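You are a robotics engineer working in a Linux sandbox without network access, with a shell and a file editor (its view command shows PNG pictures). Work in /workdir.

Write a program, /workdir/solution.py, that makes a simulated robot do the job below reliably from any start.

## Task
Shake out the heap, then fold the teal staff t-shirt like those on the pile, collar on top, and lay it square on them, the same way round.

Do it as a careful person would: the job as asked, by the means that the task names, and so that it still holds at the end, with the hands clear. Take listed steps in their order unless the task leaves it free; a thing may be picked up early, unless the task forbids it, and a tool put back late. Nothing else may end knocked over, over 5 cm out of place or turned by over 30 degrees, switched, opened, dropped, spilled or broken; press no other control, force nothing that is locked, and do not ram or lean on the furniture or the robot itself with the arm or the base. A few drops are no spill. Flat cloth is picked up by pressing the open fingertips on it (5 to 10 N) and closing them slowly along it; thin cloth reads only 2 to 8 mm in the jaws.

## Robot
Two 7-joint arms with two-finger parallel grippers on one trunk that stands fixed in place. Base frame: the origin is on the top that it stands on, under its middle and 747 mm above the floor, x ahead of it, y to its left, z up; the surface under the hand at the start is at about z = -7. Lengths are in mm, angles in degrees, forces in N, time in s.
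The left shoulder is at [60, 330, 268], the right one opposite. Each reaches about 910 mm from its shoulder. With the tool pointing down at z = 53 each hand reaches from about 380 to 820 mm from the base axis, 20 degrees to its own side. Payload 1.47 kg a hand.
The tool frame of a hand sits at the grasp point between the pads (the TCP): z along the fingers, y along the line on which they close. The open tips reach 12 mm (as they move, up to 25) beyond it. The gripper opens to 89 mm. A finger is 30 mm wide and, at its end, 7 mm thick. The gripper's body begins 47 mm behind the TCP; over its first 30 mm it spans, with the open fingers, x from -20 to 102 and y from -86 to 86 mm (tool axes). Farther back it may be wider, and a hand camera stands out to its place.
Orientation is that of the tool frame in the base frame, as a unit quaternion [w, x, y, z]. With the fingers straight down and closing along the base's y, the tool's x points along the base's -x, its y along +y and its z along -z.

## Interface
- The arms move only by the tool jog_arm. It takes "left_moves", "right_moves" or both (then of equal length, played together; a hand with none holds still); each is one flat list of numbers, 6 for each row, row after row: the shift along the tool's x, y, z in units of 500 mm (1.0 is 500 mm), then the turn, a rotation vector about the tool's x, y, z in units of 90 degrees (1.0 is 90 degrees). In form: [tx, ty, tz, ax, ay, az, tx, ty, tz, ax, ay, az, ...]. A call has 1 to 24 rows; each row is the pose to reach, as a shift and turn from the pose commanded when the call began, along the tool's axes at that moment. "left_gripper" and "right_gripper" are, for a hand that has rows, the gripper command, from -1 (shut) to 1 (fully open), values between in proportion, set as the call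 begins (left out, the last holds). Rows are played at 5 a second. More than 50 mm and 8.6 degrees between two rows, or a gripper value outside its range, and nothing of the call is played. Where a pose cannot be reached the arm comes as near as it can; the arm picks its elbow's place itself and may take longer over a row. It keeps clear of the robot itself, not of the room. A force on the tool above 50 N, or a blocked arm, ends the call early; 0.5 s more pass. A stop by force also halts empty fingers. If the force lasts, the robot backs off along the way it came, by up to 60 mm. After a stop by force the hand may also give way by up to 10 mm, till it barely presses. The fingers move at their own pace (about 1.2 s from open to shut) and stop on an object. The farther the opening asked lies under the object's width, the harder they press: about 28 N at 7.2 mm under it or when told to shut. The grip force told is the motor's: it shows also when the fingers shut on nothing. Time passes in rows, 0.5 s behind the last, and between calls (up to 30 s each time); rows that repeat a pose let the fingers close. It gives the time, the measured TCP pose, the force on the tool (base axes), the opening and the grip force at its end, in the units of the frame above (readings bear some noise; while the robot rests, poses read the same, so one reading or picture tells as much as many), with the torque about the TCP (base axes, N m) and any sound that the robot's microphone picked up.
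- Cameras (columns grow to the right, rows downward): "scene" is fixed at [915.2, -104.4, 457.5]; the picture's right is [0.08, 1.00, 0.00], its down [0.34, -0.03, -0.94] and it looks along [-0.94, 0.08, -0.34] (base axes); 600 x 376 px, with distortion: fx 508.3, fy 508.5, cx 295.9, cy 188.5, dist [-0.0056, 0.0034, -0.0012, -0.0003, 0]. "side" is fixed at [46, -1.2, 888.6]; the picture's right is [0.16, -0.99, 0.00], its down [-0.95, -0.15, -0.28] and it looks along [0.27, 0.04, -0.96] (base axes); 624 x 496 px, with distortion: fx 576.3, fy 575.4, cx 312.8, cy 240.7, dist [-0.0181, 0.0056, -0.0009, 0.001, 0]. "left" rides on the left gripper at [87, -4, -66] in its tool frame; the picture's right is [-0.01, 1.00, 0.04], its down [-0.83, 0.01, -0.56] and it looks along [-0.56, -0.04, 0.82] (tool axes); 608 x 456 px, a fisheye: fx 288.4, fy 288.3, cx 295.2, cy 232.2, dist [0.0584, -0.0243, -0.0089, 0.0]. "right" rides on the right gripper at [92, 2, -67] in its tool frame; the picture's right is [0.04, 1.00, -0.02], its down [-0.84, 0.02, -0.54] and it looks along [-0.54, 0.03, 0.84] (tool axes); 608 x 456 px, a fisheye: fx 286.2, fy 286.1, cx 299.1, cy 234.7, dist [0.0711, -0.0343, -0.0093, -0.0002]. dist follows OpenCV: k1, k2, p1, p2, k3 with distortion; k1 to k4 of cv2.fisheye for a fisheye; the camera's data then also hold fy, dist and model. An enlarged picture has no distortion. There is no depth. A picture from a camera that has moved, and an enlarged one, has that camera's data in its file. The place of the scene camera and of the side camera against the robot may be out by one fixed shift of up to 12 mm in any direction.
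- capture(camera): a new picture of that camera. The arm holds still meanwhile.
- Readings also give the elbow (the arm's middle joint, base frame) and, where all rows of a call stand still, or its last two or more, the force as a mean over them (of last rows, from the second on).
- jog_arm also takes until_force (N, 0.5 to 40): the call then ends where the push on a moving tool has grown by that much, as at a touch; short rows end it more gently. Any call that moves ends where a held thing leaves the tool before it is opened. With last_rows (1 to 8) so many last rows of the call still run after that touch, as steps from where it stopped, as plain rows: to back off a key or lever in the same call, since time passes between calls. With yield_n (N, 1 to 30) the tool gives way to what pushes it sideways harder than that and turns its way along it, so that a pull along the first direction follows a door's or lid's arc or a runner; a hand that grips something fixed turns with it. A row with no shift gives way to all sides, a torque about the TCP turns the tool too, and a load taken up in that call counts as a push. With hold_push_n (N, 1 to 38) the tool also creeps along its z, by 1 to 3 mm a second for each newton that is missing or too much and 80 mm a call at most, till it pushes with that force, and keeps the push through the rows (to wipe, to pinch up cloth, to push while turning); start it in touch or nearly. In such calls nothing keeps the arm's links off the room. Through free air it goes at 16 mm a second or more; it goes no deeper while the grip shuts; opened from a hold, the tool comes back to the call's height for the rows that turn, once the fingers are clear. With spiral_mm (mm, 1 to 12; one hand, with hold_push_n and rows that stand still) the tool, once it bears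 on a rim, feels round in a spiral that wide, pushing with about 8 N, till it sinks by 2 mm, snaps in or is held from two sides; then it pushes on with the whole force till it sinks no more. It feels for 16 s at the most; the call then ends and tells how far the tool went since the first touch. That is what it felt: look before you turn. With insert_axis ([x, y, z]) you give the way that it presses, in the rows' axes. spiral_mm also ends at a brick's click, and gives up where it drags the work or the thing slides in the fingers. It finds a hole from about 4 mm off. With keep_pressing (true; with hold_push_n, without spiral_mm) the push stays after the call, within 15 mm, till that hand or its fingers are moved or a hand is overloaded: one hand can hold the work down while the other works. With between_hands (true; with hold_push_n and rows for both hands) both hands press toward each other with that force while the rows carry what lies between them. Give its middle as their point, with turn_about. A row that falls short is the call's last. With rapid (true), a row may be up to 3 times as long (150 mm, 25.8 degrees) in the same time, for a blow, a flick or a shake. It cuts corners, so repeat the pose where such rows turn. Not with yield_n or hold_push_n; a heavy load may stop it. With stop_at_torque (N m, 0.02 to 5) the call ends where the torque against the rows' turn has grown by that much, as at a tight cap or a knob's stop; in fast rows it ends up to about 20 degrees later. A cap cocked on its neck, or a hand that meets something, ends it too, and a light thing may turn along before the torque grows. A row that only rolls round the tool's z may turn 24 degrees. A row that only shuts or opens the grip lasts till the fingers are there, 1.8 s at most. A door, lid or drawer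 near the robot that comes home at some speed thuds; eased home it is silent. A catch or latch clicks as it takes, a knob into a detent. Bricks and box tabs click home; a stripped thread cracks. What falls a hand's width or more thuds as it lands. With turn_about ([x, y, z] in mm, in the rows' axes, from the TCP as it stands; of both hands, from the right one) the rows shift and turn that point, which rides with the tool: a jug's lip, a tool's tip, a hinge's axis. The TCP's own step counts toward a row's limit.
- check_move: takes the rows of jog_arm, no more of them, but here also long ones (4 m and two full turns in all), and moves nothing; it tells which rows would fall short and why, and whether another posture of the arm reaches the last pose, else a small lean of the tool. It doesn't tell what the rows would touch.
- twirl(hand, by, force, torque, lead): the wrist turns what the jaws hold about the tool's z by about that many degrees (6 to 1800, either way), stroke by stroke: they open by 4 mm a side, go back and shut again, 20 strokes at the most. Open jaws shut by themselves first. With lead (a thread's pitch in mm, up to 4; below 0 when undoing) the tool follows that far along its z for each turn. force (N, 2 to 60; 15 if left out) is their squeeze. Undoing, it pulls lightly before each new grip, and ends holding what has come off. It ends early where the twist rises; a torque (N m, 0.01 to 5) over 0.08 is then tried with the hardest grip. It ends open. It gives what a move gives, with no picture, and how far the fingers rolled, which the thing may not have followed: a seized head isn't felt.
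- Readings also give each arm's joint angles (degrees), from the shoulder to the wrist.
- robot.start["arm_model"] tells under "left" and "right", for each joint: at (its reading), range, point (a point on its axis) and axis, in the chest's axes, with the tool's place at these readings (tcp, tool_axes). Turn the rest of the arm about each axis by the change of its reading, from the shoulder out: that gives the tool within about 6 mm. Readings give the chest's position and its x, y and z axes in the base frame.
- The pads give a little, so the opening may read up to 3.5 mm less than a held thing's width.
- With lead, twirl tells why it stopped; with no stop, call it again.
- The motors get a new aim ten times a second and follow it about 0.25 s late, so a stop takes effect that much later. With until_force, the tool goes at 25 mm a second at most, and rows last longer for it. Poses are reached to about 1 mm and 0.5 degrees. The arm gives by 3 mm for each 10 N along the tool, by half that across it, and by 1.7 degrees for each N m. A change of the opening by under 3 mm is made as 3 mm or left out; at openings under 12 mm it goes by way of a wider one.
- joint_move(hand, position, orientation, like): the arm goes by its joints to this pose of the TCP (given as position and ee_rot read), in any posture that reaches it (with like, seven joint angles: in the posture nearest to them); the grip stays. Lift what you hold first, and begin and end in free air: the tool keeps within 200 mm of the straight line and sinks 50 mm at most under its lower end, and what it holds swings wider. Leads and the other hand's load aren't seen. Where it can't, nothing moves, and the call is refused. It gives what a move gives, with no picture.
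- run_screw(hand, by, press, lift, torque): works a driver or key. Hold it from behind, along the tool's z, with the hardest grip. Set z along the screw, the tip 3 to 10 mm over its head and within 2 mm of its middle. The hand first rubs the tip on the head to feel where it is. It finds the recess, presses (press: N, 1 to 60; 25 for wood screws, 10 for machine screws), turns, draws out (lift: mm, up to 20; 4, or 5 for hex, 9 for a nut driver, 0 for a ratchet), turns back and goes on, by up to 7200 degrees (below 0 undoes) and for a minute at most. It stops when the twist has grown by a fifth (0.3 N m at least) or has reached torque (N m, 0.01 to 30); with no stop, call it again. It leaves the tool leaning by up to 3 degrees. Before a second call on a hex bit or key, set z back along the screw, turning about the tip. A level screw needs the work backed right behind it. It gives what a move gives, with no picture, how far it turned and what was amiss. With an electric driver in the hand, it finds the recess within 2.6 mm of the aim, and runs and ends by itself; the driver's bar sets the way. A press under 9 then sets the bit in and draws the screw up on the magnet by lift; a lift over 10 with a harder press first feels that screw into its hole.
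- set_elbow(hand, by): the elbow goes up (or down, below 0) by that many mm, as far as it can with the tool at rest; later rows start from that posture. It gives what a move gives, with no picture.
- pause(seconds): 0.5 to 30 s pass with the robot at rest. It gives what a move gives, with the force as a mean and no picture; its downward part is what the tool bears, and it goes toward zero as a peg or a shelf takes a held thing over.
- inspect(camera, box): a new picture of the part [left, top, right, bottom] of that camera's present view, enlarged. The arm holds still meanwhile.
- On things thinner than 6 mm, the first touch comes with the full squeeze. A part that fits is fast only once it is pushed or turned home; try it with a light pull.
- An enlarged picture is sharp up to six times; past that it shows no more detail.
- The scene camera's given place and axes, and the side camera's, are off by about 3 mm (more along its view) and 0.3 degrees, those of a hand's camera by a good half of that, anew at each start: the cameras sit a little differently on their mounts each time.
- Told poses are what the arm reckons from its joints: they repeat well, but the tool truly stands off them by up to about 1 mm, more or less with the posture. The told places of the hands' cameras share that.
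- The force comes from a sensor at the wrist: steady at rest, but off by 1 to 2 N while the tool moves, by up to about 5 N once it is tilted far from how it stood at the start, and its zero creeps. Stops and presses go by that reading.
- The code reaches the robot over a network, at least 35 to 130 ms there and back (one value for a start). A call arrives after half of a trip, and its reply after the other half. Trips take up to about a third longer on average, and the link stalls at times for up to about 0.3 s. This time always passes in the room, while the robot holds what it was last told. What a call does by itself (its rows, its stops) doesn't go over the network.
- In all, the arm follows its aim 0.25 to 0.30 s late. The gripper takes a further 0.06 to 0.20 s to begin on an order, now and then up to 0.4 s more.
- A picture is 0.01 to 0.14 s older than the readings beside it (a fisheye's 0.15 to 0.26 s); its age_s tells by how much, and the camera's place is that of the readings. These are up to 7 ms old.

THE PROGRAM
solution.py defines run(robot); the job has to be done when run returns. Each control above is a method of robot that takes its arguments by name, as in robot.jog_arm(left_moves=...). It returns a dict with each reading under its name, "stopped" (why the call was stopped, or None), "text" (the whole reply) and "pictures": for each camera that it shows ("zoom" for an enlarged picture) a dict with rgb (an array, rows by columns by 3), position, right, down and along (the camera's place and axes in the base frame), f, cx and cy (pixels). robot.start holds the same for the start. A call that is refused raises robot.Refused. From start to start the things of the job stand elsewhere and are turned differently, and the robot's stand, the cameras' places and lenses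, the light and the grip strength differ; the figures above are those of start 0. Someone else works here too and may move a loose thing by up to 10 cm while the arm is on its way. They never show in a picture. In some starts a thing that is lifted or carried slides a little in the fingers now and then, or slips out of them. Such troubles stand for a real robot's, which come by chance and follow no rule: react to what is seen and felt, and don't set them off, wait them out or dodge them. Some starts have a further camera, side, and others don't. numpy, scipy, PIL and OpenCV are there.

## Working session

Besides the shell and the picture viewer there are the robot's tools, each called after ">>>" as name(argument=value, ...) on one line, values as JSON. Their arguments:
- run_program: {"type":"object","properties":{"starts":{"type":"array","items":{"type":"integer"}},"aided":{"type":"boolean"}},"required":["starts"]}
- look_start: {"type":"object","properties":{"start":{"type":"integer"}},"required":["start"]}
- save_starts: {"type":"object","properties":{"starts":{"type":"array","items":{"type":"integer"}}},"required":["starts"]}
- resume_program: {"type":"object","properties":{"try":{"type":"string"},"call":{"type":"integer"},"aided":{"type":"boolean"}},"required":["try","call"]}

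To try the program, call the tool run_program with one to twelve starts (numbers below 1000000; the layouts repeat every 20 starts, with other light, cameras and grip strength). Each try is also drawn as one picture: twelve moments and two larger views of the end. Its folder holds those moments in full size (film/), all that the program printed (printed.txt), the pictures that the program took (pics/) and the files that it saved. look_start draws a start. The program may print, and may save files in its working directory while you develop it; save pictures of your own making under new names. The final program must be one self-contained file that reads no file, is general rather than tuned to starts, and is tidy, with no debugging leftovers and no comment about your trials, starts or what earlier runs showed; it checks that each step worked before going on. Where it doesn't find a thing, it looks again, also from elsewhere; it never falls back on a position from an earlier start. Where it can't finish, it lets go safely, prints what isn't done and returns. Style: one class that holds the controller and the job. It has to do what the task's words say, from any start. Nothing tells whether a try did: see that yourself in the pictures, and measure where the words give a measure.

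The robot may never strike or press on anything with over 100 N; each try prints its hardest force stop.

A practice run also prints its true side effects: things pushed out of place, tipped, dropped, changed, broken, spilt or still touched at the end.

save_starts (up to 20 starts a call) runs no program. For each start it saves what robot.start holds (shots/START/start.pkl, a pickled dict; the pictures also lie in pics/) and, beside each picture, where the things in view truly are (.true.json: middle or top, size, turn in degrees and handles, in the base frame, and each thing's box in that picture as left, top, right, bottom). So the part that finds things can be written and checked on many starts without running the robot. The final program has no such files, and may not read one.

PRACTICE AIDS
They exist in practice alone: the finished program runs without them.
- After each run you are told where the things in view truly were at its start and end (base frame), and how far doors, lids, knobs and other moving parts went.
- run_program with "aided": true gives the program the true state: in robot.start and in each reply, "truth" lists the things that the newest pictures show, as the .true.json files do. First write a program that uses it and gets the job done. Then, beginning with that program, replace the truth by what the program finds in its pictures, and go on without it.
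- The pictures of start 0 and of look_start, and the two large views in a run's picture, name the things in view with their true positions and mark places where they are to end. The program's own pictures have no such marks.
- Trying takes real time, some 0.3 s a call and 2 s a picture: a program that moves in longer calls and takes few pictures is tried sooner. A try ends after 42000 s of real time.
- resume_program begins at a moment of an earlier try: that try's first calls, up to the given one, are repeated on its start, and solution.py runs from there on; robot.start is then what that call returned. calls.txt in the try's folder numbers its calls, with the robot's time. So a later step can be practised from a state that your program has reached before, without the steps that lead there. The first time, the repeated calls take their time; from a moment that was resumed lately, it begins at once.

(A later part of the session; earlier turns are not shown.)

```bash
cd /workdir && cat dev/core.py
```

```text
"""Shake out a heaped t-shirt, fold it like those on the pile and lay it on them.

Lengths are in mm, angles in degrees.  Places are given in the bench frame: the base frame
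turned square to the bench's edges, with z = 0 on the bench top.
"""
import cv2
import numpy as np
from scipy import ndimage
from scipy.spatial.transform import Rotation

HANDS = ("left", "right")
OUTWARD = {"left": 1.0, "right": -1.0}
OTHER = {"left": "right", "right": "left"}
OPEN = 89.0                         # widest opening of the jaws
TIP = 24.0                          # nearly shut fingertips reach this far beyond the TCP
WRIST = 247.0                       # from the TCP back to the wrist
WRIST_OFFSET = 76.0                 # from the wrist across to the hand's axis
UPPER_ARM, FOREARM = 298.0, 351.0
CELL = 2.0                          # size of a cell of the maps of the bench
MAP_ORIGIN = np.array([0.0, -800.0])
MAP_SHAPE = (400, 800)


class Trouble(Exception):
    """A step could not be done."""


class ShirtFolder:
    """The controller of both arms, and the job."""

    def __init__(self, robot):
        self.robot = robot
        self.reading = robot.start
        self.bench = np.eye(3)      # the bench's axes in the base frame
        self.level = np.zeros(3)    # the bench frame's origin in the base frame
        self.front = None           # x of the bench's far edge
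        self.side = None            # y of the bench's left edge
        self.inner = None           # y at which the free part of the bench ends at the pile
        self.pile = None
        self.pose = {hand: self.measured(hand) for hand in HANDS}

    # ---------------------------------------------------------------- geometry

    @staticmethod
    def unit(vector):
        vector = np.asarray(vector, float)
        return vector / (np.linalg.norm(vector, axis=-1, keepdims=True) + 1e-9)

    @staticmethod
    def bearing(vector):
        return float(np.degrees(np.arctan2(vector[1], vector[0])))

    @staticmethod
    def direction(angle):
        return np.array([np.cos(np.radians(angle)), np.sin(np.radians(angle))])

    @staticmethod
    def wrap(angle, period=360.0):
        return (angle + period / 2) % period - period / 2

    @staticmethod
    def aim(heading, lean=0.0, toward=0.0):
        """Fingers down with the camera on the side `heading`, then leaning toward `toward`."""
        turn = Rotation.from_euler("ZYZ", [toward, -lean, heading - toward], degrees=True)
        return turn.as_matrix() @ np.diag([1.0, -1.0, -1.0])

    def to_base(self, points):
        return np.asarray(points, float) @ self.bench.T + self.level

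    def to_bench(self, points):
        return (np.asarray(points, float) - self.level) @ self.bench

    # -------------------------------------------------------------- kinematics

    def measured(self, hand):
        w, x, y, z = self.reading[hand + "_ee_rot"]
        axes = Rotation.from_quat([x, y, z, w]).as_matrix()
        return self.to_bench(self.reading[hand + "_position"]), self.bench.T @ axes

    def joints(self, hand):
        return np.array(self.reading[hand + "_joint angles"], float)

    def force(self, hand):
        return np.array(self.reading[hand + "_wrist_force"], float) @ self.bench

    def shoulder(self, hand):
        start = self.robot.start
        return self.to_bench(np.add(start["arm_model"][hand]["point"][0], start["chest position"]))

    def chain(self, hand, angles):
        """The tool's place and axes, and the joints' places and axes, at these joint angles."""
        model = self.robot.start["arm_model"][hand]
        points, axes = np.array(model["point"]), self.unit(model["axis"])
        turns = Rotation.from_rotvec(axes * np.radians(angles - model["at"])[:, None]).as_matrix()
        turn, shift = self.bench.T, self.to_bench(self.robot.start["chest position"])
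        for i, step in enumerate(turns):
            point = turn @ points[i] + shift
            turn = turn @ step
            shift = point - turn @ points[i]
            points[i], axes[i] = point, turn @ axes[i]
        return turn @ model["tcp"] + shift, turn @ np.transpose(model["tool_axes"]), points, axes

    def follow(self, hand, angles, pose, free=1.0):
        """Joint angles with which the arm follows to a near pose, its joints' places, its miss."""
        low, high = np.transpose(self.robot.start["arm_model"][hand]["range"])
        for _ in range(40):
            place, turn, points, axes = self.chain(hand, angles)
            twist = Rotation.from_matrix(pose[1] @ turn.T).as_rotvec()
            error = np.r_[(pose[0] - place) / 300, twist]
            if np.linalg.norm(error) < 0.004:
                break
            jacobian = np.vstack([np.cross(axes, place - points).T / 300, axes.T]) * free
            step = jacobian.T @ np.linalg.solve(jacobian @ jacobian.T + 0.002 * np.eye(6), error)
            step *= min(1.0, 0.15 / np.abs(step).max())
            angles = np.clip(angles + np.degrees(step), low, high)
        return angles, points, 300 * np.linalg.norm(error)

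    def clearance(self, points, pose):
        """How far an arm stays inside the room above the bench."""
        place, turn = pose
        forearm = np.linspace(points[3], points[4], 4)
        hand = place + np.array([[0, 0, -WRIST], [95, 0, -80], [0, 60, -65], [0, -60, -65]]) @ turn.T
        centres = np.vstack([points[2], forearm, hand])
        radii = np.array([50, 90, 90, 75, 70, 50, 35, 30, 30])
        gaps = [(centres[:, 0] + 100).min(), place[2] - 10]
        if self.side is not None:
            beside = self.side + 70 - centres[:, 1] - radii
            gaps.append(np.maximum(beside, centres[:, 0] - radii - self.front + 100).min())
        return min(gaps)

    def rehearse(self, hand, path, angles=None):
        """Why the arm can't follow this path (None if it can), and its joint angles at the end."""
        angles = self.joints(hand) if angles is None else angles
        place, turn, points, _ = self.chain(hand, angles)
        least = min(0.0, self.clearance(points, (place, turn)) - 3)
        for pose in path:
            angles, points, miss = self.follow(hand, angles, pose)
            if miss > 4:
                return f"the {hand} hand can't reach {pose[0].round()}", angles
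            if self.clearance(points, pose) < least:
                return f"the {hand} arm has no room at {pose[0].round()}", angles
        return None, angles

    # ------------------------------------------------------------------ motion

    def note(self, reply):
        """Keep a call's readings; where the arm ended off its aim, go on from where it is."""
        self.reading = reply
        for hand in HANDS:
            place, turn = self.measured(hand)
            aimed_place, aimed_turn = self.pose[hand]
            if np.linalg.norm(place - aimed_place) > 2.5:
                aimed_place = place
            if Rotation.from_matrix(turn @ aimed_turn.T).magnitude() > np.radians(1.5):
                aimed_turn = turn
            self.pose[hand] = aimed_place, aimed_turn

    def play(self, paths, grip=None, **options):
        """Play equally long lists of poses; tell whether a touch that was asked for ended them."""
        for hand, path in paths.items():
            fault, _ = self.rehearse(hand, path)
            if fault:
                raise Trouble(fault)
        for first in range(0, max(map(len, paths.values())), 24):
            call = dict(options)
            for hand, path in paths.items():
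                place, turn = self.pose[hand]
                part = path[first:first + 24]
                rows = [np.r_[(p - place) @ turn / 500,
                              Rotation.from_matrix(turn.T @ t).as_rotvec(degrees=True) / 90]
                        for p, t in part]
                call[hand + "_moves"] = np.ravel(rows).tolist()
                if grip and hand in grip:
                    call[hand + "_gripper"] = float(2 * grip[hand] / OPEN - 1)
            reply = self.robot.jog_arm(**call)
            self.pose.update({hand: path[first:first + 24][-1] for hand, path in paths.items()})
            self.note(reply)
            if reply["stopped"]:
                if "until_force" in options and "asked" in reply["stopped"]:
                    return True
                raise Trouble(reply["stopped"])
        return False

    def tilt(self, hand, places):
        """The least lean of the hand that keeps the wrist in reach and the elbow off the wall."""
        offsets = np.atleast_2d(places) - self.shoulder(hand)
        reach = np.hypot(offsets[:, :1], offsets[:, 1:2])
        leans = np.radians(np.arange(-50.0, 96.0))
        out = reach - WRIST * np.sin(leans) - WRIST_OFFSET * np.cos(leans)
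        up = offsets[:, 2:] + WRIST * np.cos(leans) - WRIST_OFFSET * np.sin(leans)
        far = np.hypot(out, up)
        bend = (UPPER_ARM ** 2 + far ** 2 - FOREARM ** 2) / (2 * UPPER_ARM * far)
        backward = np.degrees(np.arctan2(up, out) + np.arccos(np.clip(bend, -1, 1))) - 100
        cost = np.degrees(np.abs(leans)) + 4 * np.maximum(backward, 0) + 6 * np.maximum(far - 622, 0)
        weights = np.exp(cost.min(axis=1, keepdims=True) - cost)
        lean = weights @ leans / weights.sum(axis=1)
        return Rotation.from_rotvec(self.unit(np.cross(offsets, [0, 0, 1])) * lean[:, None]).as_matrix()

    def easy(self, hand, place, heading=None):
        """The pose at a place that is easiest for the arm, by default with the camera outermost."""
        place = np.array(place, float)
        if heading is None:
            heading = self.bearing(place - self.shoulder(hand))
        return place, self.tilt(hand, place)[0] @ self.aim(heading)

    def between(self, hand, start, goal, shares):
        """Poses along the straight line between two, leaning on the way as the arm needs it."""
        headings, rests = [], []
        for place, turn in (start, goal):
            upright = self.tilt(hand, place)[0].T @ turn
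            reach = self.bearing(place - self.shoulder(hand))
            headings.append(reach + self.wrap(self.bearing(upright[:, 0]) - reach))
            rests.append(self.aim(headings[-1]).T @ upright)
        shares = shares[:, None]
        places = start[0] + (goal[0] - start[0]) * shares
        twist = Rotation.from_matrix(rests[0].T @ rests[1]).as_rotvec()
        turns = Rotation.from_euler("z", headings[0] + (headings[1] - headings[0]) * shares, degrees=True)
        return places, (self.tilt(hand, places) @ turns.as_matrix() @ self.aim(0) @ rests[0]
                        @ Rotation.from_rotvec(twist * shares).as_matrix())

    def route(self, goals, step=48.0, turn=8.0, start=None):
        """Poses, row by row, that take the hands through their lists of goals in step."""
        now = dict(start or self.pose)
        paths = {hand: [] for hand in goals}
        fine = np.linspace(0, 1, 81)
        for leg in range(max(map(len, goals.values()))):
            ends, rows = {}, np.full(len(fine) - 1, 1e-6)
            for hand, stops in goals.items():
                place, axes = stops[min(leg, len(stops) - 1)]
                ends[hand] = (now[hand][0] if place is None else np.array(place, float),
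                              now[hand][1] if axes is None else axes)
                places, turns = self.between(hand, now[hand], ends[hand], fine)
                twists = Rotation.from_matrix(turns[1:] @ turns[:-1].transpose(0, 2, 1)).magnitude()
                shifts = np.linalg.norm(np.diff(places, axis=0), axis=1)
                rows = np.max([rows, shifts / step, np.degrees(twists) / turn], axis=0)
            rows = np.r_[0, np.cumsum(rows)]
            shares = np.interp(np.linspace(0, rows[-1], int(np.ceil(rows[-1])) + 1)[1:], rows, fine)
            for hand, end in ends.items():
                paths[hand] += list(zip(*self.between(hand, now[hand], end, shares)))
            now.update(ends)
        return paths

    def move(self, goals, step=48.0, **options):
        """Move hands to a (place, axes) or through a list of them; None keeps what is."""
        goals = {hand: goal if isinstance(goal, list) else [goal] for hand, goal in goals.items()}
        if step > 48:
            options["rapid"] = True
        return self.play(self.route(goals, step, step / 5 if step > 48 else 7.5), **options)

    def grip(self, openings):
        self.play({hand: [self.pose[hand]] for hand in openings}, openings)

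    def upright(self, hand, pose):
        """Joint angles for a pose with the upper arm untwisted, so that the elbow stands upright."""
        place, turn = pose
        reach = self.bearing(self.bench @ (place - turn[:, 2] * WRIST - self.shoulder(hand)))
        angles = np.array([-OUTWARD[hand] * reach, 0, 0, 90, 0, 70, 0])
        for step in zip(*self.between(hand, self.chain(hand, angles)[:2], pose, np.linspace(0, 1, 5))):
            angles = self.follow(hand, angles, step, np.arange(7) != 2)[0]
        return angles

    def untwist(self, hands=HANDS, allowed=22.0):
        """Bring elbows that have drifted sideways upright again; the hands stay where they are."""
        for hand in hands:
            if abs(self.joints(hand)[2]) > allowed:
                halfway = (self.joints(hand) + self.upright(hand, self.pose[hand])) / 2
                if np.linalg.norm(self.chain(hand, halfway)[0] - self.pose[hand][0]) < 25:
                    self.swing_to(hand, *self.pose[hand])

    def swing_to(self, hand, place, turn):
        """Go to a pose by the joints, into the posture with the elbow upright."""
        x, y, z, w = Rotation.from_matrix(self.bench @ turn).as_quat().tolist()
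        reply = self.robot.joint_move(hand=hand, position=self.to_base(place).tolist(),
                                      orientation=[w, x, y, z],
                                      like=self.upright(hand, (place, turn)).tolist())
        self.pose[hand] = np.array(place, float), turn
        self.note(reply)
        if reply["stopped"]:
            raise Trouble(reply["stopped"])

    def set_frame(self, bench, level):
        poses = {hand: (self.to_base(p), self.bench @ t) for hand, (p, t) in self.pose.items()}
        self.bench, self.level = bench, np.array([0.0, 0.0, level])
        self.pose = {hand: (self.to_bench(p), bench.T @ t) for hand, (p, t) in poses.items()}

    def holds(self, hand):
        return 0.6 < self.reading[hand + "_opening"] < 30

    # ------------------------------------------------------------------ vision

    def capture(self, camera):
        return self.robot.capture(camera=camera)["pictures"][camera]

    def project(self, picture, points):
        """Pixels at which points show in a picture; far outside it if they are out of view."""
        offsets = self.to_base(points) - picture["position"]
        x, y, z = (offsets @ picture[axis] for axis in ("right", "down", "along"))
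        radius = np.hypot(x, y) + 1e-9
        angle = np.arctan2(radius, z)
        if picture.get("model") == "fisheye":
            spread = angle * np.polyval(np.r_[picture["dist"][::-1], 1], angle ** 2)
        else:
            spread = np.tan(angle)
        scale = np.where(angle < 1.05, spread, 50) / radius
        return np.stack([picture["cx"] + picture["f"] * x * scale,
                         picture["cy"] + picture.get("fy", picture["f"]) * y * scale], -1)

    def sample(self, picture, points):
        pixels = self.project(picture, points).astype(np.float32)
        return cv2.remap(np.ascontiguousarray(picture["rgb"]), pixels, None, cv2.INTER_LINEAR)

    def plan_view(self, picture, height=0.0):
        """A picture as a map of the level plane at this height: rows along x, columns along y."""
        cells = np.moveaxis(np.indices(MAP_SHAPE), 0, -1) * CELL + MAP_ORIGIN
        return self.sample(picture, np.dstack([cells, np.full(MAP_SHAPE, height)]))

    @staticmethod
    def at(image, points):
        """Values of a map at places on the bench."""
        cells = np.moveaxis((np.asarray(points) - MAP_ORIGIN) / CELL, -1, 0)
        return ndimage.map_coordinates(image.astype(np.float32), cells, order=1)

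    @staticmethod
    def disc(radius):
        size = 2 * int(round(radius / CELL)) + 1
        return cv2.getStructuringElement(cv2.MORPH_ELLIPSE, (size, size))

    def teal(self, image):
        red, green, blue = cv2.split(cv2.GaussianBlur(image.astype(np.float32), (0, 0), 0.8))
        mask = ((green - red > 0.2 * (green + red) + 2) & (blue > red)).astype(np.uint8)
        mask = cv2.morphologyEx(mask, cv2.MORPH_OPEN, self.disc(4))
        return cv2.morphologyEx(mask, cv2.MORPH_CLOSE, self.disc(4))

    @staticmethod
    def blobs(mask, least=8000.0):
        """The patches of a mask that have at least this area, filled, the largest first."""
        labels, count = ndimage.label(mask)
        areas = np.bincount(labels.ravel(), minlength=count + 1)[1:] * CELL ** 2
        return [ndimage.binary_fill_holes(labels == i + 1).astype(np.uint8)
                for i in np.argsort(-areas) if areas[i] >= least]

    @staticmethod
    def outline(mask, spacing=4.0):
        """Evenly spaced places round a patch, anticlockwise."""
        contours, _ = cv2.findContours(mask, cv2.RETR_EXTERNAL, cv2.CHAIN_APPROX_NONE)
        points = max(contours, key=len)[:, 0, ::-1] * CELL + MAP_ORIGIN
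        points = ndimage.gaussian_filter1d(points, 1.5, axis=0, mode="wrap")
        points = np.vstack([points, points[0]])
        run = np.r_[0, np.cumsum(np.linalg.norm(np.diff(points, axis=0), axis=1))]
        even = np.arange(0, run[-1], spacing)
        return np.stack([np.interp(even, run, points[:, i]) for i in (0, 1)], -1)

    def bench_edges(self, picture):
        """The bench's turn, and the distances of its far and its left edge."""
        view = self.plan_view(picture)
        colour = np.log(cv2.GaussianBlur(view.astype(np.float32), (0, 0), 1.0) + 10)
        layers = cv2.split(colour)

        def edge(angle, distances, along):
            normal, line = self.direction(angle), self.direction(angle + 90)
            places = distances[:, None, None] * normal + along[:, None] * line
            values = np.stack([self.at(layer, places) for layer in layers], -1)
            steps = np.linalg.norm(values[4:] - values[:-4], axis=-1)
            scores = np.percentile(np.minimum(steps, 0.5), 30, axis=1) + 0.2 * steps.mean(axis=1)
            return scores, distances[2:-2]

        def far_edge(angle):
            return edge(angle, np.arange(420.0, 720.0, 2), np.arange(40.0, 380.0, 8))

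        def first_peak(scores, distances):
            first = int(np.argmax(scores > min(0.22, 0.6 * scores.max())))
            return distances[first + np.argmax(scores[first:first + 6])]

        angle = max(np.arange(-12, 12.1, 0.4), key=lambda a: far_edge(a)[0].max())
        scores, distances = far_edge(angle)
        if scores.max() < 0.08:
            raise Trouble("the bench's edge doesn't show")
        front = first_peak(scores, distances)
        side = first_peak(*edge(angle + 90, np.arange(250.0, 760.0, 2), np.arange(15.0, 200.0, 5) - front))
        return angle, front, side

    def rectangle(self, mask):
        """Middle, bearing of the long sides, length and width of a roughly oblong patch."""
        points = self.outline(mask)
        _, size, angle = cv2.minAreaRect(points.astype(np.float32))
        angle = self.wrap(angle + (90 if size[0] < size[1] else 0), 180)
        for _ in range(3):
            axes = np.array([self.direction(angle), self.direction(angle + 90)])
            along, across = axes @ points.T
            mid = (along.max() + along.min()) / 2, np.median(across)
            flank = np.abs(along - mid[0]) < 0.36 * np.ptp(along)
            sides = [flank & (across < across.mean()), flank & (across > across.mean())]
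            slope = np.mean([np.polyfit(along[side], across[side], 1)[0] for side in sides])
            angle += np.degrees(np.arctan(slope))
        low, high = (np.median(across[side]) for side in sides)
        near, far = np.percentile(along, [1, 99])
        middle = np.array([near + far, low + high]) / 2 @ axes
        return {"middle": middle, "angle": angle, "length": far - near, "width": high - low,
                "fill": mask.sum() * CELL ** 2 / (np.ptp(along) * np.ptp(across))}
```

```bash
cd /workdir && cat dev/job1.py dev/hooks.py dev/e5.py
```

```text
    # ------------------------------------------------------------------ survey

    def lookout(self, hand):
        """The pose from which the left hand overlooks the free bench, and the right the pile."""
        if self.pile is None:
            y = 270.0 * OUTWARD[hand]
        elif hand == "left":
            y = (self.side + self.inner) / 2
        else:
            y = self.pile["middle"][1]
        return np.array([450.0, y, 490.0]), self.aim(0, 6)

    def find_pile(self, picture, height):
        """The oblong of the folded shirts, if its top is at this height."""
        for mask in self.blobs(cv2.morphologyEx(self.teal(self.plan_view(picture, height)),
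                                                cv2.MORPH_OPEN, self.disc(8)), 40000):
            pile = self.rectangle(mask)
            if pile["fill"] > 0.83:
                return dict(pile, height=height)
        raise Trouble("the pile doesn't show")

    def corners(self, oblong, margin=0.0):
        axes = np.array([self.direction(oblong["angle"]), self.direction(oblong["angle"] + 90)])
        half = np.array([oblong["length"], oblong["width"]]) / 2 + margin
        return oblong["middle"] + np.array([[1, 1], [-1, 1], [-1, -1], [1, -1]]) * half @ axes

    def survey(self):
        """Find the bench's edges and height, and the pile."""
        for hand in HANDS:
            self.swing_to(hand, self.lookout(hand)[0] + [30, 0, 0], self.aim(0, 14))
        picture = self.capture("left")
        angle, front, side = self.bench_edges(picture)
        self.set_frame(Rotation.from_euler("z", angle, degrees=True).as_matrix(), 0.0)
        self.front, self.side = front, side
        spot = [front - 70, min(side - 150, 330)]
        self.move({"left": (spot + [55], self.aim(0))}, grip={"left": 20})
        if not self.move({"left": (spot + [10.5], None)}, step=3, until_force=3):
            raise Trouble("the bench top wasn't felt")
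        self.set_frame(self.bench, self.measured("left")[0][2] - TIP)
        _, self.front, self.side = self.bench_edges(picture)
        self.pile = self.find_pile(self.capture("right"), 45.0)
        self.inner = self.corners(self.pile, 20)[:, 1].max()
        self.move({hand: self.lookout(hand) for hand in HANDS}, grip={"left": OPEN})

    def find_shirt(self, picture, height=5.0):
        """The patch that the shirt covers on the bench."""
        mask = self.teal(self.plan_view(picture, height))
        eye = self.to_bench(picture["position"])
        foot = self.corners(self.pile, 14)
        top = eye[:2] + (foot - eye[:2]) * (eye[2] - height) / (eye[2] - self.pile["height"])
        cells = ((np.vstack([foot, top]) - MAP_ORIGIN) / CELL)[:, ::-1].round().astype(np.int32)
        cv2.fillConvexPoly(mask, cv2.convexHull(cells), 0)
        found = self.blobs(mask, 3000)
        if not found:
            raise Trouble("the shirt doesn't show")
        return found[0]

    # ---------------------------------------------------------------- handling

    def pinch(self, spots, width=56.0, above=130.0, hover=30.0, push=6.0):
        """Press the open fingertips on the cloth at (place, heading) and shut them."""
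        self.move({hand: [self.easy(hand, np.r_[place, TIP + above], heading), (np.r_[place, TIP + hover], self.aim(heading))]
                   for hand, (place, heading) in spots.items()}, step=80, grip=dict.fromkeys(spots, width))
        self.say('over')
        self.play({hand: [self.pose[hand]] * 10 for hand in spots}, hold_push_n=push)
        self.say('pressed')
        self.play({hand: [self.pose[hand]] * 2 for hand in spots}, dict.fromkeys(spots, 0), hold_push_n=push)
        self.say('pinched')
        return all(self.holds(hand) for hand in spots)

    def heading_for(self, hand, place, along):
        """The camera's side for a grip whose ridge runs along this bearing."""
        reach = self.bearing(place - self.shoulder(hand)[:2]) - 30 * OUTWARD[hand]
        return reach + self.wrap(along - reach, 180)

    def hang(self, hand):
        """Lift the shirt by one hand, shake it, and lay its lower end out toward the other."""
        other, out = OTHER[hand], OUTWARD[hand]
        if hand == "left":
            spot = np.array([420.0, self.inner + 110])
            watch = np.array([470.0, spot[1] - 330, 260]), self.aim(-90, 35, 90)
        else:
            spot = np.array([400.0, min(self.inner + 270, 190)])
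            watch = np.array([560.0, min(spot[1] + 250, self.side - 150), 200]), self.aim(55, 22, -125)
        reach = self.bearing(spot - self.shoulder(hand)[:2])
        span = np.linalg.norm(spot - self.shoulder(hand)[:2]) - WRIST
        top = np.r_[spot, min(920, 340 + np.sqrt(635 ** 2 - span ** 2))]
        turn = self.aim(reach, 90, reach)
        rise = np.r_[(self.pose[hand][0][:2] + spot) / 2, 380]
        self.move({hand: [self.easy(hand, rise), (top, turn)],
                   other: [(np.r_[watch[0][:2], 420], self.aim(0)), watch]}, step=70)
        self.say('high')
        self.hanging_length(hand)
        wrist = top - turn[:, 2] * WRIST - turn[:, 0] * 76
        flicks = [self.aim(reach, 90 - drop, reach) for drop in [24, 48, 24, 0] * 2 + [24, 0] * 2]
        self.play({hand: [(wrist + t[:, 2] * WRIST + t[:, 0] * 76, t) for t in flicks]}, rapid=True)
        self.say('shaken')
        length = self.hanging_length(hand)
        self.say(f'length {length}')
        laid = 230
        first = np.r_[spot, min(top[2], length + 30)]
        last = np.r_[spot + [20, out * 320], max(length - laid, 120)]
        view = np.r_[450, min(spot[1] - out * 90, self.side - 110), 380], self.aim(0, 6)
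        self.move({hand: [self.easy(hand, first), self.easy(hand, last)], other: [(None, None), view]})
        self.say('trailed')

    def hanging_length(self, hand):
        picture = self.capture(OTHER[hand])
        top = self.pose[hand][0]
        across = self.direction(self.bearing(top - self.to_bench(picture["position"])) + 90)
        heights, offsets = np.meshgrid(np.arange(0, top[2], CELL), np.arange(-200, 200, CELL), indexing="ij")
        mask = self.teal(self.sample(picture, np.dstack([top[:2] + offsets[..., None] * across, heights])))
        box = [np.r_[c, z] for c in self.corners(self.pile, 15) for z in (0, self.pile["height"] + 5)]
        eye = self.to_bench(picture["position"])
        normal = np.r_[across[1], -across[0], 0]
        hits = [eye + (c - eye) * ((top - eye) @ normal) / ((c - eye) @ normal) for c in box if (c - eye) @ normal > 20]
        if len(hits) > 2:
            cells = np.array([[((h[:2] - top[:2]) @ across + 200) / CELL, h[2] / CELL] for h in hits])
            cv2.fillConvexPoly(mask, cv2.convexHull(cells.round().astype(np.int32)), 0)
        found = self.blobs(mask, 2000)
        if not found:
            return 750.0
        return top[2] - np.nonzero(found[0])[0].min() * CELL

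    def tip_spot(self, mask, tip, inset=24.0):
        """A place just inside a tip of the outline, and the bearing into the cloth."""
        cells = np.argwhere(mask) * CELL + MAP_ORIGIN
        inward = self.unit(cells[np.linalg.norm(cells - tip, axis=1) < 60].mean(axis=0) - tip)
        return tip + inward * inset, self.bearing(inward)

    def take_heap(self):
        mask = self.find_shirt(self.capture("left"), 25)
        points = self.outline(mask)
        cover = self.at(cv2.blur(mask.astype(np.float32), (45, 45)), points)
        radius = np.linalg.norm(points - self.shoulder("left")[:2], axis=1)
        usable = (radius > 250) & (radius < 660) & (points[:, 0] > 170) & (points[:, 1] > self.inner + 15)
        place, inward = self.tip_spot(mask, points[np.argmin(np.where(usable, cover, 9))])
        return self.pinch({"left": (place, self.heading_for("left", place, inward))}, above=170)

    def take_trail(self, hand):
        mask = self.find_shirt(self.capture(hand), 10)
        points = self.outline(mask)
        place, inward = self.tip_spot(mask, points[np.argmax(points[:, 1] * OUTWARD[hand])])
        return self.pinch({hand: (place, self.heading_for(hand, place, inward))})

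    def pair(self, x, y, z, span):
        """Poses of both hands that hold the shirt between them, across the bench."""
        return {hand: self.easy(hand, [x, y + out * span / 2, z], -90 * out) for hand, out in OUTWARD.items()}

    def carry(self, *stops, **options):
        return self.move({hand: [stop[hand] for stop in stops] for hand in HANDS}, **options)

    def span(self):
        return np.linalg.norm(self.pose["left"][0] - self.pose["right"][0])

    def let_go(self, hands=HANDS):
        self.grip(dict.fromkeys(hands, 60))
        self.move({hand: [self.shifted(hand, [0, 0, 70]), self.lookout(hand)] for hand in hands},
                  step=80, grip=dict.fromkeys(hands, OPEN))

    def shifted(self, hand, shift):
        """The hand's pose moved by so much, with the lean that the new place needs."""
        place, turn = self.pose[hand]
        now, then = self.tilt(hand, [place, place + shift])
        return place + shift, then @ now.T @ turn


import time, pickle, traceback
LOG = open('log.txt', 'w', buffering=1)
def log(*a): LOG.write(' '.join(map(str, a)) + '\n')
np.set_printoptions(precision=0, suppress=True, linewidth=200)
class Counted:
    def __init__(s, r): s.r = r; s.n = 0; s.start = r.start; s.Refused = r.Refused; s.truth = r.start.get('truth')
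    def __getattr__(s, k):
        f = getattr(s.r, k)
        def g(**kw):
            s.n += 1; rep = f(**kw)
            if rep.get('truth'): s.truth = rep['truth']
            if rep.get('stopped') and 'asked' not in rep['stopped']: log('  STOP', rep['stopped'])
            return rep
        return g
class Dev(ShirtFolder):
    def __init__(s, robot):
        s.t0 = time.time(); s.np = 0; super().__init__(Counted(robot))
    def say(s, m=''):
        l = s.reading
        log(f'[#{s.robot.n} {time.time()-s.t0:.0f}s t={l["time"]:.0f}]', m, *[f"{h[0].upper()}{s.measured(h)[0].round().astype(int).tolist()} F{s.force(h).round(1).tolist()} o{l[h+'_opening']}".replace(', ', ',') for h in HANDS])
    def capture(s, c):
        p = super().capture(c); s.keep(p, c); return p
    def state(s): return {k: v for k, v in s.__dict__.items() if k not in ('robot', 'reading', 't0', 'np')}
    def keep(s, p, c):
        q = dict(p); q['rgb'] = cv2.imencode('.jpg', p['rgb'], [cv2.IMWRITE_JPEG_QUALITY, 97, cv2.IMWRITE_JPEG_SAMPLING_FACTOR, cv2.IMWRITE_JPEG_SAMPLING_FACTOR_444])[1]
        pickle.dump(dict(pic=q, state=s.state(), K=s.kp(False)), open(f'p{s.robot.n:03d}_{c}.pkl', 'wb'))
    def kp(s, show=True):
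        t = s.robot.truth
        for T in (t['things'] if isinstance(t, dict) else t or []):
            if 'staff' in T['name']:
                K = s.to_bench(T['own_corners'] + [T['neck']])
                if show: log('   HHSSN', str(K.round().astype(int).tolist()).replace(', ', ','), T['lies_open'], round(T['top_z'] - s.level[2]))
                return K
    def spread(s, z, least, most):
        y = min((s.side + s.inner) / 2, s.side - 50 - most / 2); x = 520
        low = {h: s.shifted(h, [0, 0, max(0, 120 - s.pose[h][0][2])]) for h in HANDS}
        s.carry(low, s.pair(460, y, 400, min(least, 450)), s.pair(x, y, z, least), step=70); s.say('two')
        s.carry(s.pair(x, y, z, most), step=5, until_force=3); s.say('stretched')
        span = s.span() - 10; s.untwist(['left']); s.say('untwisted'); log(s.joints('left'), s.joints('right'))
        top = s.pair(x, y, z, span)
        s.play({h: [(p + [50 * k, 0, -100 * k], t) for k in [1, 0] * 3 + [0]] for h, (p, t) in top.items()}, rapid=True); s.say('shaken')
        s.capture('scene'); s.capture('left'); s.kp()
        return y, span
    def show(s, y, span, z):
        x = s.front - 60
        s.carry(s.pair(x, y, z, span), s.pair(x - 240, y, z - 260, span - 20), s.pair(265, (s.side + s.inner) / 2 - 15, 110, min(span, s.side - s.inner - 150)))
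        s.say('laid'); s.let_go(); s.untwist(); s.capture('right'); s.capture('left'); return s.kp()
    def reset(s):
        for h in HANDS:
            if abs(s.joints(h)[2]) > 20: s.swing_to(h, *s.lookout(h)); s.say('reset ' + h)
    def tip_spot(s, mask, tip):
        if s.mock and s.pose['left'][0][2] > 520: return np.array([420, s.inner + 110]), 90
        if s.mock and s.pose['right'][0][2] > 520: return np.array([400, min(190, s.inner + 270)]), -90
        return super().tip_spot(mask, tip)
    def job(s):
        s.mock = mock = type(s.robot.r).__name__ == 'Mock'
        s.survey(); log(s.front, s.side, s.inner, s.level, s.pile); s.say('surveyed')
        s.take_heap(); s.hang('left'); s.take_trail('right'); s.kp()
        s.grip({'left': OPEN}); s.hang('right'); s.take_trail('left'); s.kp()
        y, span = s.spread(620, 520, 680); K = s.show(y, span, 560)
        if mock: K = np.array([[0, 0, 0], [0, 0, 0], [270, s.side - 90, 0], [500, s.inner + 100, 0], [400, 100, 0.]])
        c = K[:, :2].mean(0); A = sorted(K[2:4, :2], key=lambda p: -p[1])
        s.pinch({h: (p + s.unit(c - p) * 22, s.heading_for(h, p, s.bearing(c - p))) for h, p in zip(HANDS, A)})
        y, span = s.spread(620, 580, 700); K = s.show(y, span, 560)
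        if mock: K = np.array([[520, s.side - 130, 0], [520, s.inner + 40, 0.]])
        A = sorted(K[:2, :2], key=lambda p: -p[1]); u = s.unit(A[0] - A[1]); n = np.array([-u[1], u[0]])
        s.pinch({h: (p - u * OUTWARD[h] * 22 + n * 20, s.bearing(-u * OUTWARD[h])) for h, p in zip(HANDS, A)})
        y, span = s.spread(720, 380, 500)
        f = s.front
        s.carry(s.pair(f + 30, y, 700, span), s.pair(f - 130, y, 560, span), s.pair(f - 320, y, 360, span)); s.say('half laid')
        s.capture('scene'); s.capture('right'); s.capture('left'); K = s.kp()
        xn = f - 10 if mock else K[4, 0]
        s.carry(s.pair(f - 320, y, 300, span), s.pair(f - 200, y, 220, span), s.pair(xn - 25, y, 50, span), step=35); s.say('folded')
        s.let_go(); s.untwist(); s.capture('scene'); s.capture('right'); s.capture('left'); s.kp(); s.say('end')
def run(robot):
    s = Dev(robot)
    try: s.job()
    except Exception as e: log(traceback.format_exc()[-500:]); s.say(repr(e))
```

```bash
cd /workdir && cat dev/mock.py dev/off.py dev/mont.py
```

```text
"""kinematic dry run with a flat synthetic picture: python dev/mock.py [starts]"""
import sys,os,pickle,json,glob,runpy,numpy as np,cv2
sys.path.insert(0,'/workdir/dev')
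import kin
from scipy.spatial.transform import Rotation as Rot
TAB={0:(2.4,610,384),1:(-4,612,560),2:(3,600,600),3:(-5,608,465),4:(-2,602,570),5:(0,600,595),6:(-3,590,565),7:(-2.4,606,586),8:(4,562,605),9:(1.6,602,392),10:(-3,600,535),11:(-2,600,600),12:(3,595,590),13:(-2,580,625),14:(-4,615,560),15:(2,595,595),16:(0,595,590),17:(-3,595,585),18:(0,590,575),19:(0,610,455)}
class Refused(Exception): pass
class Mock:
    Refused=Refused; mock=True
    def __init__(s,n):
        s.n=n; s.start=pickle.load(open(f'/workdir/shots/{n}/start.pkl','rb')); s.t=0
        s.q={h:np.array(s.start[h+'_joint angles']) for h in('left','right')}; s.o={'left':89,'right':89}
        s.c={h:kin.fk(h,s.q[h])[:2] for h in s.q}; s.c={h:(p,Rot.from_matrix(R).as_matrix()) for h,(p,R) in s.c.items()}
        th=[t for f in glob.glob(f'/workdir/shots/{n}/pics/*.true.json') for t in json.load(open(f))['things']]
        s.sh=[t for t in th if 'staff' in t['name']][0]; s.pile=max([t for t in th if 'folded' in t['name']],key=lambda t:t['top_z']); s.z=s.pile['top_z']-47
        s.start['truth']=[s.sh]; s.gap=(999,0); s.j3=0; s.k=0
    def rep(s,st=None):
        r=dict(time=s.t,stopped=st,text='',truth=[s.sh])
        for h in s.q:
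            p,R=s.c[h]; x,y,z,w=Rot.from_matrix(R).as_quat()
            r.update({h+'_position':list(p),h+'_ee_rot':[w,x,y,z],h+'_joint angles':list(s.q[h]),h+'_wrist_force':[0,0,0],h+'_opening':s.o[h]})
        return r
    def balls(s,h):
        p,R,P,_=kin.fk(h,s.q[h])
        c=np.vstack([np.linspace(P[0]-[0,0,230],P[0],4),np.linspace(P[0],P[2],4),np.linspace(P[3],P[4],5),p+np.array([[0,0,-247],[0,0,-180],[0,0,-110],[95,0,-80],[0,55,-65],[0,-55,-65],[0,0,0]])@R.T])
        return c,np.array([60]*4+[75]*4+[65]*5+[50,45,60,35,30,30,20])
    def check(s):
        (a,ra),(b,rb)=s.balls('left'),s.balls('right')
        g=(np.linalg.norm(a[:,None]-b,axis=2)-ra[:,None]-rb).min()
        for c,r in((a,ra),(b,rb)):
            g=min(g,(np.linalg.norm(c[-8:,None]-c[:6],axis=2)-r[-8:,None]-r[:6]).min(),(np.hypot(c[:,0],c[:,1])-r-20).min())
        s.gap=min(s.gap,(round(g),s.k)); s.j3=max(s.j3,*[abs(q[2]) for q in s.q.values()])
    def jog_arm(s,**k):
        s.k+=1; st=None; rows={h:np.reshape(k[h+'_moves'],(-1,6)) for h in s.q if h+'_moves' in k}; c0=dict(s.c); m=3 if k.get('rapid') else 1
        n={len(v) for v in rows.values()}; assert len(n)==1 and max(n)<=24
        for h in rows:
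            if h+'_gripper' in k: assert abs(k[h+'_gripper'])<=1; s.o[h]=max(3,round((k[h+'_gripper']+1)*44.5))
        for i in range(max(n)):
            for h,v in rows.items():
                p=c0[h][0]+c0[h][1]@v[i,:3]*500; R=c0[h][1]@Rot.from_rotvec(v[i,3:]*np.pi/2).as_matrix()
                assert np.linalg.norm(p-s.c[h][0])<=50*m and Rot.from_matrix(R@s.c[h][1].T).magnitude()<=np.radians(8.6*m),'row too long'
                if 'until_force' in k and p[2]<s.z+24: p[2]=s.z+24; st='asked'
                s.c[h]=(p,R); s.q[h],e=kin.ik(h,p,R,s.q[h],30)
            s.check(); s.t+=.2
            if st: break
        s.t+=.6
        if os.environ.get('Q'): print(s.k,s.gap,*[(s.c[h][0].round().astype(int).tolist(),s.q[h].round().astype(int).tolist()) for h in s.q])
        return s.rep(st)
    def joint_move(s,hand,position,orientation,like):
        s.k+=1; w,x,y,z=orientation; s.c[hand]=(np.array(position),Rot.from_quat([x,y,z,w]).as_matrix()); s.q[hand],e=kin.ik(hand,*s.c[hand],like); assert e<2,('joint_move',position); s.t+=2.5; return s.rep()
    def pause(s,seconds): s.k+=1; s.t+=seconds+.5; return s.rep()
    def inspect(s,camera,box): r=s.capture(camera); r['pictures']['zoom']=r['pictures'][camera]; return r
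    def capture(s,camera):
        s.k+=1; p=dict(s.start['pictures'][camera])
        if camera in s.c:
            t,R=s.c[camera]; p.update(position=t+R@[88,0,-66],right=R@[0,1,0],down=R@[-.83,0,-.558],along=R@[-.558,0,.83],dist=np.zeros(4))
            v,u=np.indices((456,608)); u=(u-p['cx'])/p['f']; v=(v-p['cy'])/p['fy']; a=np.hypot(u,v)+1e-9
            d=(u*np.sin(a)/a)[...,None]*p['right']+(v*np.sin(a)/a)[...,None]*p['down']+np.cos(a)[...,None]*p['along']
            def hit(z): return (p['position']+d*((z-p['position'][2])/np.minimum(d[...,2:],-1e-3)))[...,:2]
            im=np.zeros((456,608,3),np.uint8)+np.uint8([90,80,70]); P=hit(s.z); an,f,l=TAB[s.n]; c,si=np.cos(np.radians(an)),np.sin(np.radians(an))
            im[(P@[c,si]<f)&(P@[-si,c]<l)]=170; im[np.linalg.norm(P-s.sh['centre'][:2],axis=2)<110]=(10,100,90)
            cs=cv2.minAreaRect(np.float32(s.pile['corners'])[:,:2].copy()); an=np.radians((cs[2]+45)%90-45); P=hit(s.z+45)-s.pile['centre'][:2]
            im[(abs(P@[np.cos(an),np.sin(an)])<175)&(abs(P@[-np.sin(an),np.cos(an)])<140)]=(10,100,90); p['rgb']=im
        r=s.rep(); r['pictures']={camera:p}; return r
if __name__=='__main__':
    os.makedirs('/tmp/mock',exist_ok=True); os.chdir('/tmp/mock')
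    for n in map(int,sys.argv[1:] or range(20)):
        m=Mock(n); runpy.run_path('/workdir/solution.py')['run'](m); print(n,'t',round(m.t),'gap',m.gap,'j3',round(m.j3),'|',open('log.txt').read().strip().split('\n')[-1][:130])
"""offline use of the class: S=get(); S,p,K=pk(path)"""
import sys,os,pickle,runpy,glob,numpy as np,cv2,json
sys.path.insert(0,'/workdir/dev')
os.makedirs('/tmp/mock',exist_ok=True); _d=os.getcwd(); os.chdir('/tmp/mock'); G={}; exec(compile(open('/workdir/solution.py').read(),'/workdir/solution.py','exec'),G); os.chdir(_d)
np.set_printoptions(precision=1,suppress=True,linewidth=200)
class R: 
    Refused=Exception
    start=pickle.load(open('/workdir/shots/0/start.pkl','rb'))
def get(): return G['ShirtFolder'](R)
def load(path):
    p={k:np.array(v) if isinstance(v,list) else v for k,v in json.load(open(path[:-4]+'.json')).items()}; p['rgb']=cv2.imread(path)[...,::-1].copy(); return p
def pk(path):
    d=pickle.load(open(path,'rb')); S=get(); S.__dict__.update(d['state']); p=d['pic']; p['rgb']=cv2.imdecode(p['rgb'],1); return S,p,d['K']
def cell(P): return tuple(int(round(v)) for v in ((np.array(P)[:2]-G['MAP_ORIGIN'])/G['CELL'])[::-1])
def bright(im,g=.7): return (255*(im/255.)**g).astype(np.uint8)
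def crop(S,im,K=None,title='',y0=None,w=880):
    y1=S.side+40 if y0 is None else y0+w; c1=min(800,cell([0,y1])[0]); o=im[50:345,c1-w//2:c1][::-1,::-1].copy()
    if K is not None:
        for k,n in zip(K,'HhSsN'):
            c=cell(k); cv2.circle(o,(c1-1-c[0],344-c[1]),1,(255,0,0),-1); cv2.putText(o,n,(c1-c[0]+2,344-c[1]),0,.35,(255,255,0))
    cv2.putText(o,title,(2,11),0,.4,(255,255,255)); return o
def sheet(ims,cols,k=1):
    ims=list(ims)
    while len(ims)%cols: ims.append(ims[0]*0)
    o=np.vstack([np.hstack(ims[i:i+cols]) for i in range(0,len(ims),cols)])[...,::-1]
    cv2.imwrite('/workdir/v/a.jpg',cv2.resize(o,None,fx=k,fy=k,interpolation=cv2.INTER_AREA if k<1 else cv2.INTER_CUBIC))
import sys,cv2,numpy as np
def mont(fs,cols,w,out):
    ims=[]
    for f in fs:
        im=cv2.imread(f) if isinstance(f,str) else f
        h=int(w*.75); k=min(w/im.shape[1],h/im.shape[0]); im=cv2.resize(im,None,fx=k,fy=k,interpolation=cv2.INTER_AREA)
        o=np.zeros((h,w,3),np.uint8); o[:im.shape[0],:im.shape[1]]=im[:h,:w]
        if isinstance(f,str): cv2.putText(o,f.split('/')[1][:14]+' '+f.split('/')[-1][:-4],(2,12),0,.42,(0,255,255))
        ims.append(o)
    while len(ims)%cols: ims.append(ims[0]*0)
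    cv2.imwrite(out,np.vstack([np.hstack(ims[i:i+cols]) for i in range(0,len(ims),cols)]))
if __name__=='__main__': mont(sys.argv[3:],int(sys.argv[1]),int(sys.argv[2]),'/workdir/v/a.jpg')
```

```bash
cd /workdir && python dev/mont.py 2 600 start0/pics/000_scene.png start0/pics/000_side.png start0/pics/000_left.png start0/pics/000_right.png; Q=1 python dev/mock.py 6 | tail -30
```

```text
7 (229, 7) ([462, 244, 483], [12, -11, 0, 88, -1, 98, 10]) ([439, -228, 483], [11, -14, 4, 91, -1, 98, 18])
9 (121, 9) ([358, 176, 47], [36, -3, -9, 156, -1, 27, -108]) ([439, -228, 483], [11, -14, 4, 91, -1, 98, 18])
10 (121, 9) ([358, 176, 47], [36, -3, -9, 156, -1, 27, -108]) ([439, -228, 483], [11, -14, 4, 91, -1, 98, 18])
11 (121, 9) ([358, 176, 47], [36, -3, -9, 156, -1, 27, -108]) ([439, -228, 483], [11, -14, 4, 91, -1, 98, 18])
12 (121, 9) ([423, 59, 913], [25, -13, 8, 65, 6, 38, -3]) ([457, -273, 253], [-2, -13, -8, 131, 35, 70, 69])
14 (121, 9) ([423, 59, 913], [25, -13, 8, 65, 6, 38, -3]) ([457, -273, 253], [-2, -13, -8, 131, 35, 70, 69])
16 (121, 9) ([459, 377, 683], [9, -11, -11, 59, -4, 99, 2]) ([449, -33, 373], [21, -1, 18, 96, -4, 81, 42])
18 (121, 9) ([459, 377, 683], [9, -11, -11, 59, -4, 99, 2]) ([423, 59, 47], [27, 28, 21, 113, -15, 41, -30])
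19 (121, 9) ([459, 377, 683], [9, -11, -11, 59, -4, 99, 2]) ([423, 59, 47], [27, 28, 21, 113, -15, 41, -30])
20 (121, 9) ([459, 377, 683], [9, -11, -11, 59, -4, 99, 2]) ([423, 59, 47], [27, 28, 21, 113, -15, 41, -30])
21 (121, 9) ([459, 377, 683], [9, -11, -11, 59, -4, 99, 2]) ([423, 59, 47], [27, 28, 21, 113, -15, 41, -30])
22 (88, 22) ([580, 386, 193], [3, 27, -19, 88, 21, 86, 31]) ([409, 170, 854], [36, 9, 23, 53, -9, 28, 4])
24 (88, 22) ([580, 386, 193], [3, 27, -19, 88, 21, 86, 31]) ([409, 170, 854], [34, 10, 27, 53, -11, 28, 5])
26 (88, 22) ([463, 258, 373], [21, -18, -9, 113, -4, 79, 10]) ([413, -150, 618], [14, -5, 11, 58, 2, 111, -1])
28 (88, 22) ([409, 170, 47], [39, 4, -14, 147, 2, 29, -70]) ([413, -150, 618], [14, -5, 11, 58, 2, 111, -1])
29 (88, 22) ([409, 170, 47], [39, 4, -14, 147, 2, 29, -70]) ([413, -150, 618], [14, -5, 11, 58, 2, 111, -1])
30 (88, 22) ([409, 170, 47], [39, 4, -14, 147, 2, 29, -70]) ([413, -150, 618], [14, -5, 11, 58, 2, 111, -1])
31 (88, 22) ([541, 408, 613], [27, 1, -37, 58, 1, 95, -103]) ([515, -111, 613], [14, 2, 12, 59, -1, 91, -61])
32 (88, 22) ([544, 488, 613], [22, 3, -42, 59, 3, 91, -112]) ([511, -191, 613], [9, -1, 8, 60, 0, 97, -70])
34 (88, 22) ([544, 483, 613], [-18, 2, 0, 59, 0, 90, -110]) ([512, -186, 613], [9, 0, 9, 59, 0, 97, -70])
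37 (88, 22) ([288, 460, 103], [-23, -20, -7, 157, -3, 54, -120]) ([266, 16, 103], [19, -1, 40, 141, 1, 40, -29])
38 (88, 22) ([288, 460, 103], [-23, -20, -7, 157, -3, 54, -120]) ([266, 16, 103], [19, -1, 40, 141, 1, 40, -29])
39 (88, 22) ([462, 244, 483], [-27, -13, 32, 88, 7, 98, 3]) ([439, -228, 483], [-11, -16, 21, 91, 4, 98, 13])
43 (40, 43) ([289, 439, 47], [-15, -20, -13, 172, -10, 28, 62]) ([482, 51, 47], [12, 38, 35, 103, -28, 48, 76])
44 (40, 43) ([289, 439, 47], [-15, -20, -13, 172, -10, 28, 62]) ([482, 51, 47], [12, 38, 35, 103, -28, 48, 76])
45 (40, 43) ([289, 439, 47], [-15, -20, -13, 172, -10, 28, 62]) ([482, 51, 47], [12, 38, 35, 103, -28, 48, 76])
46 (40, 43) ([542, 428, 613], [19, 1, -32, 59, 1, 94, -105]) ([513, -151, 613], [-34, 2, 58, 58, -3, 96, -64])
47 (40, 43) ([544, 488, 613], [15, 3, -35, 59, 2, 91, -112]) ([510, -211, 613], [-40, -1, 53, 59, 2, 98, -73])
49 (40, 43) ([544, 483, 613], [-18, 2, 0, 59, 0, 90, -110]) ([511, -206, 613], [-45, -1, 59, 59, 2, 98, -73])
6 t 92 gap (40, 43) j3 60 | [#51 2s t=92] Trouble('the right arm has no room at [ 284. -111.  243.]') L[520,509,620] F[0.0,0.0,0.0] o3 R[520,-181,620] F[0.0,0
```

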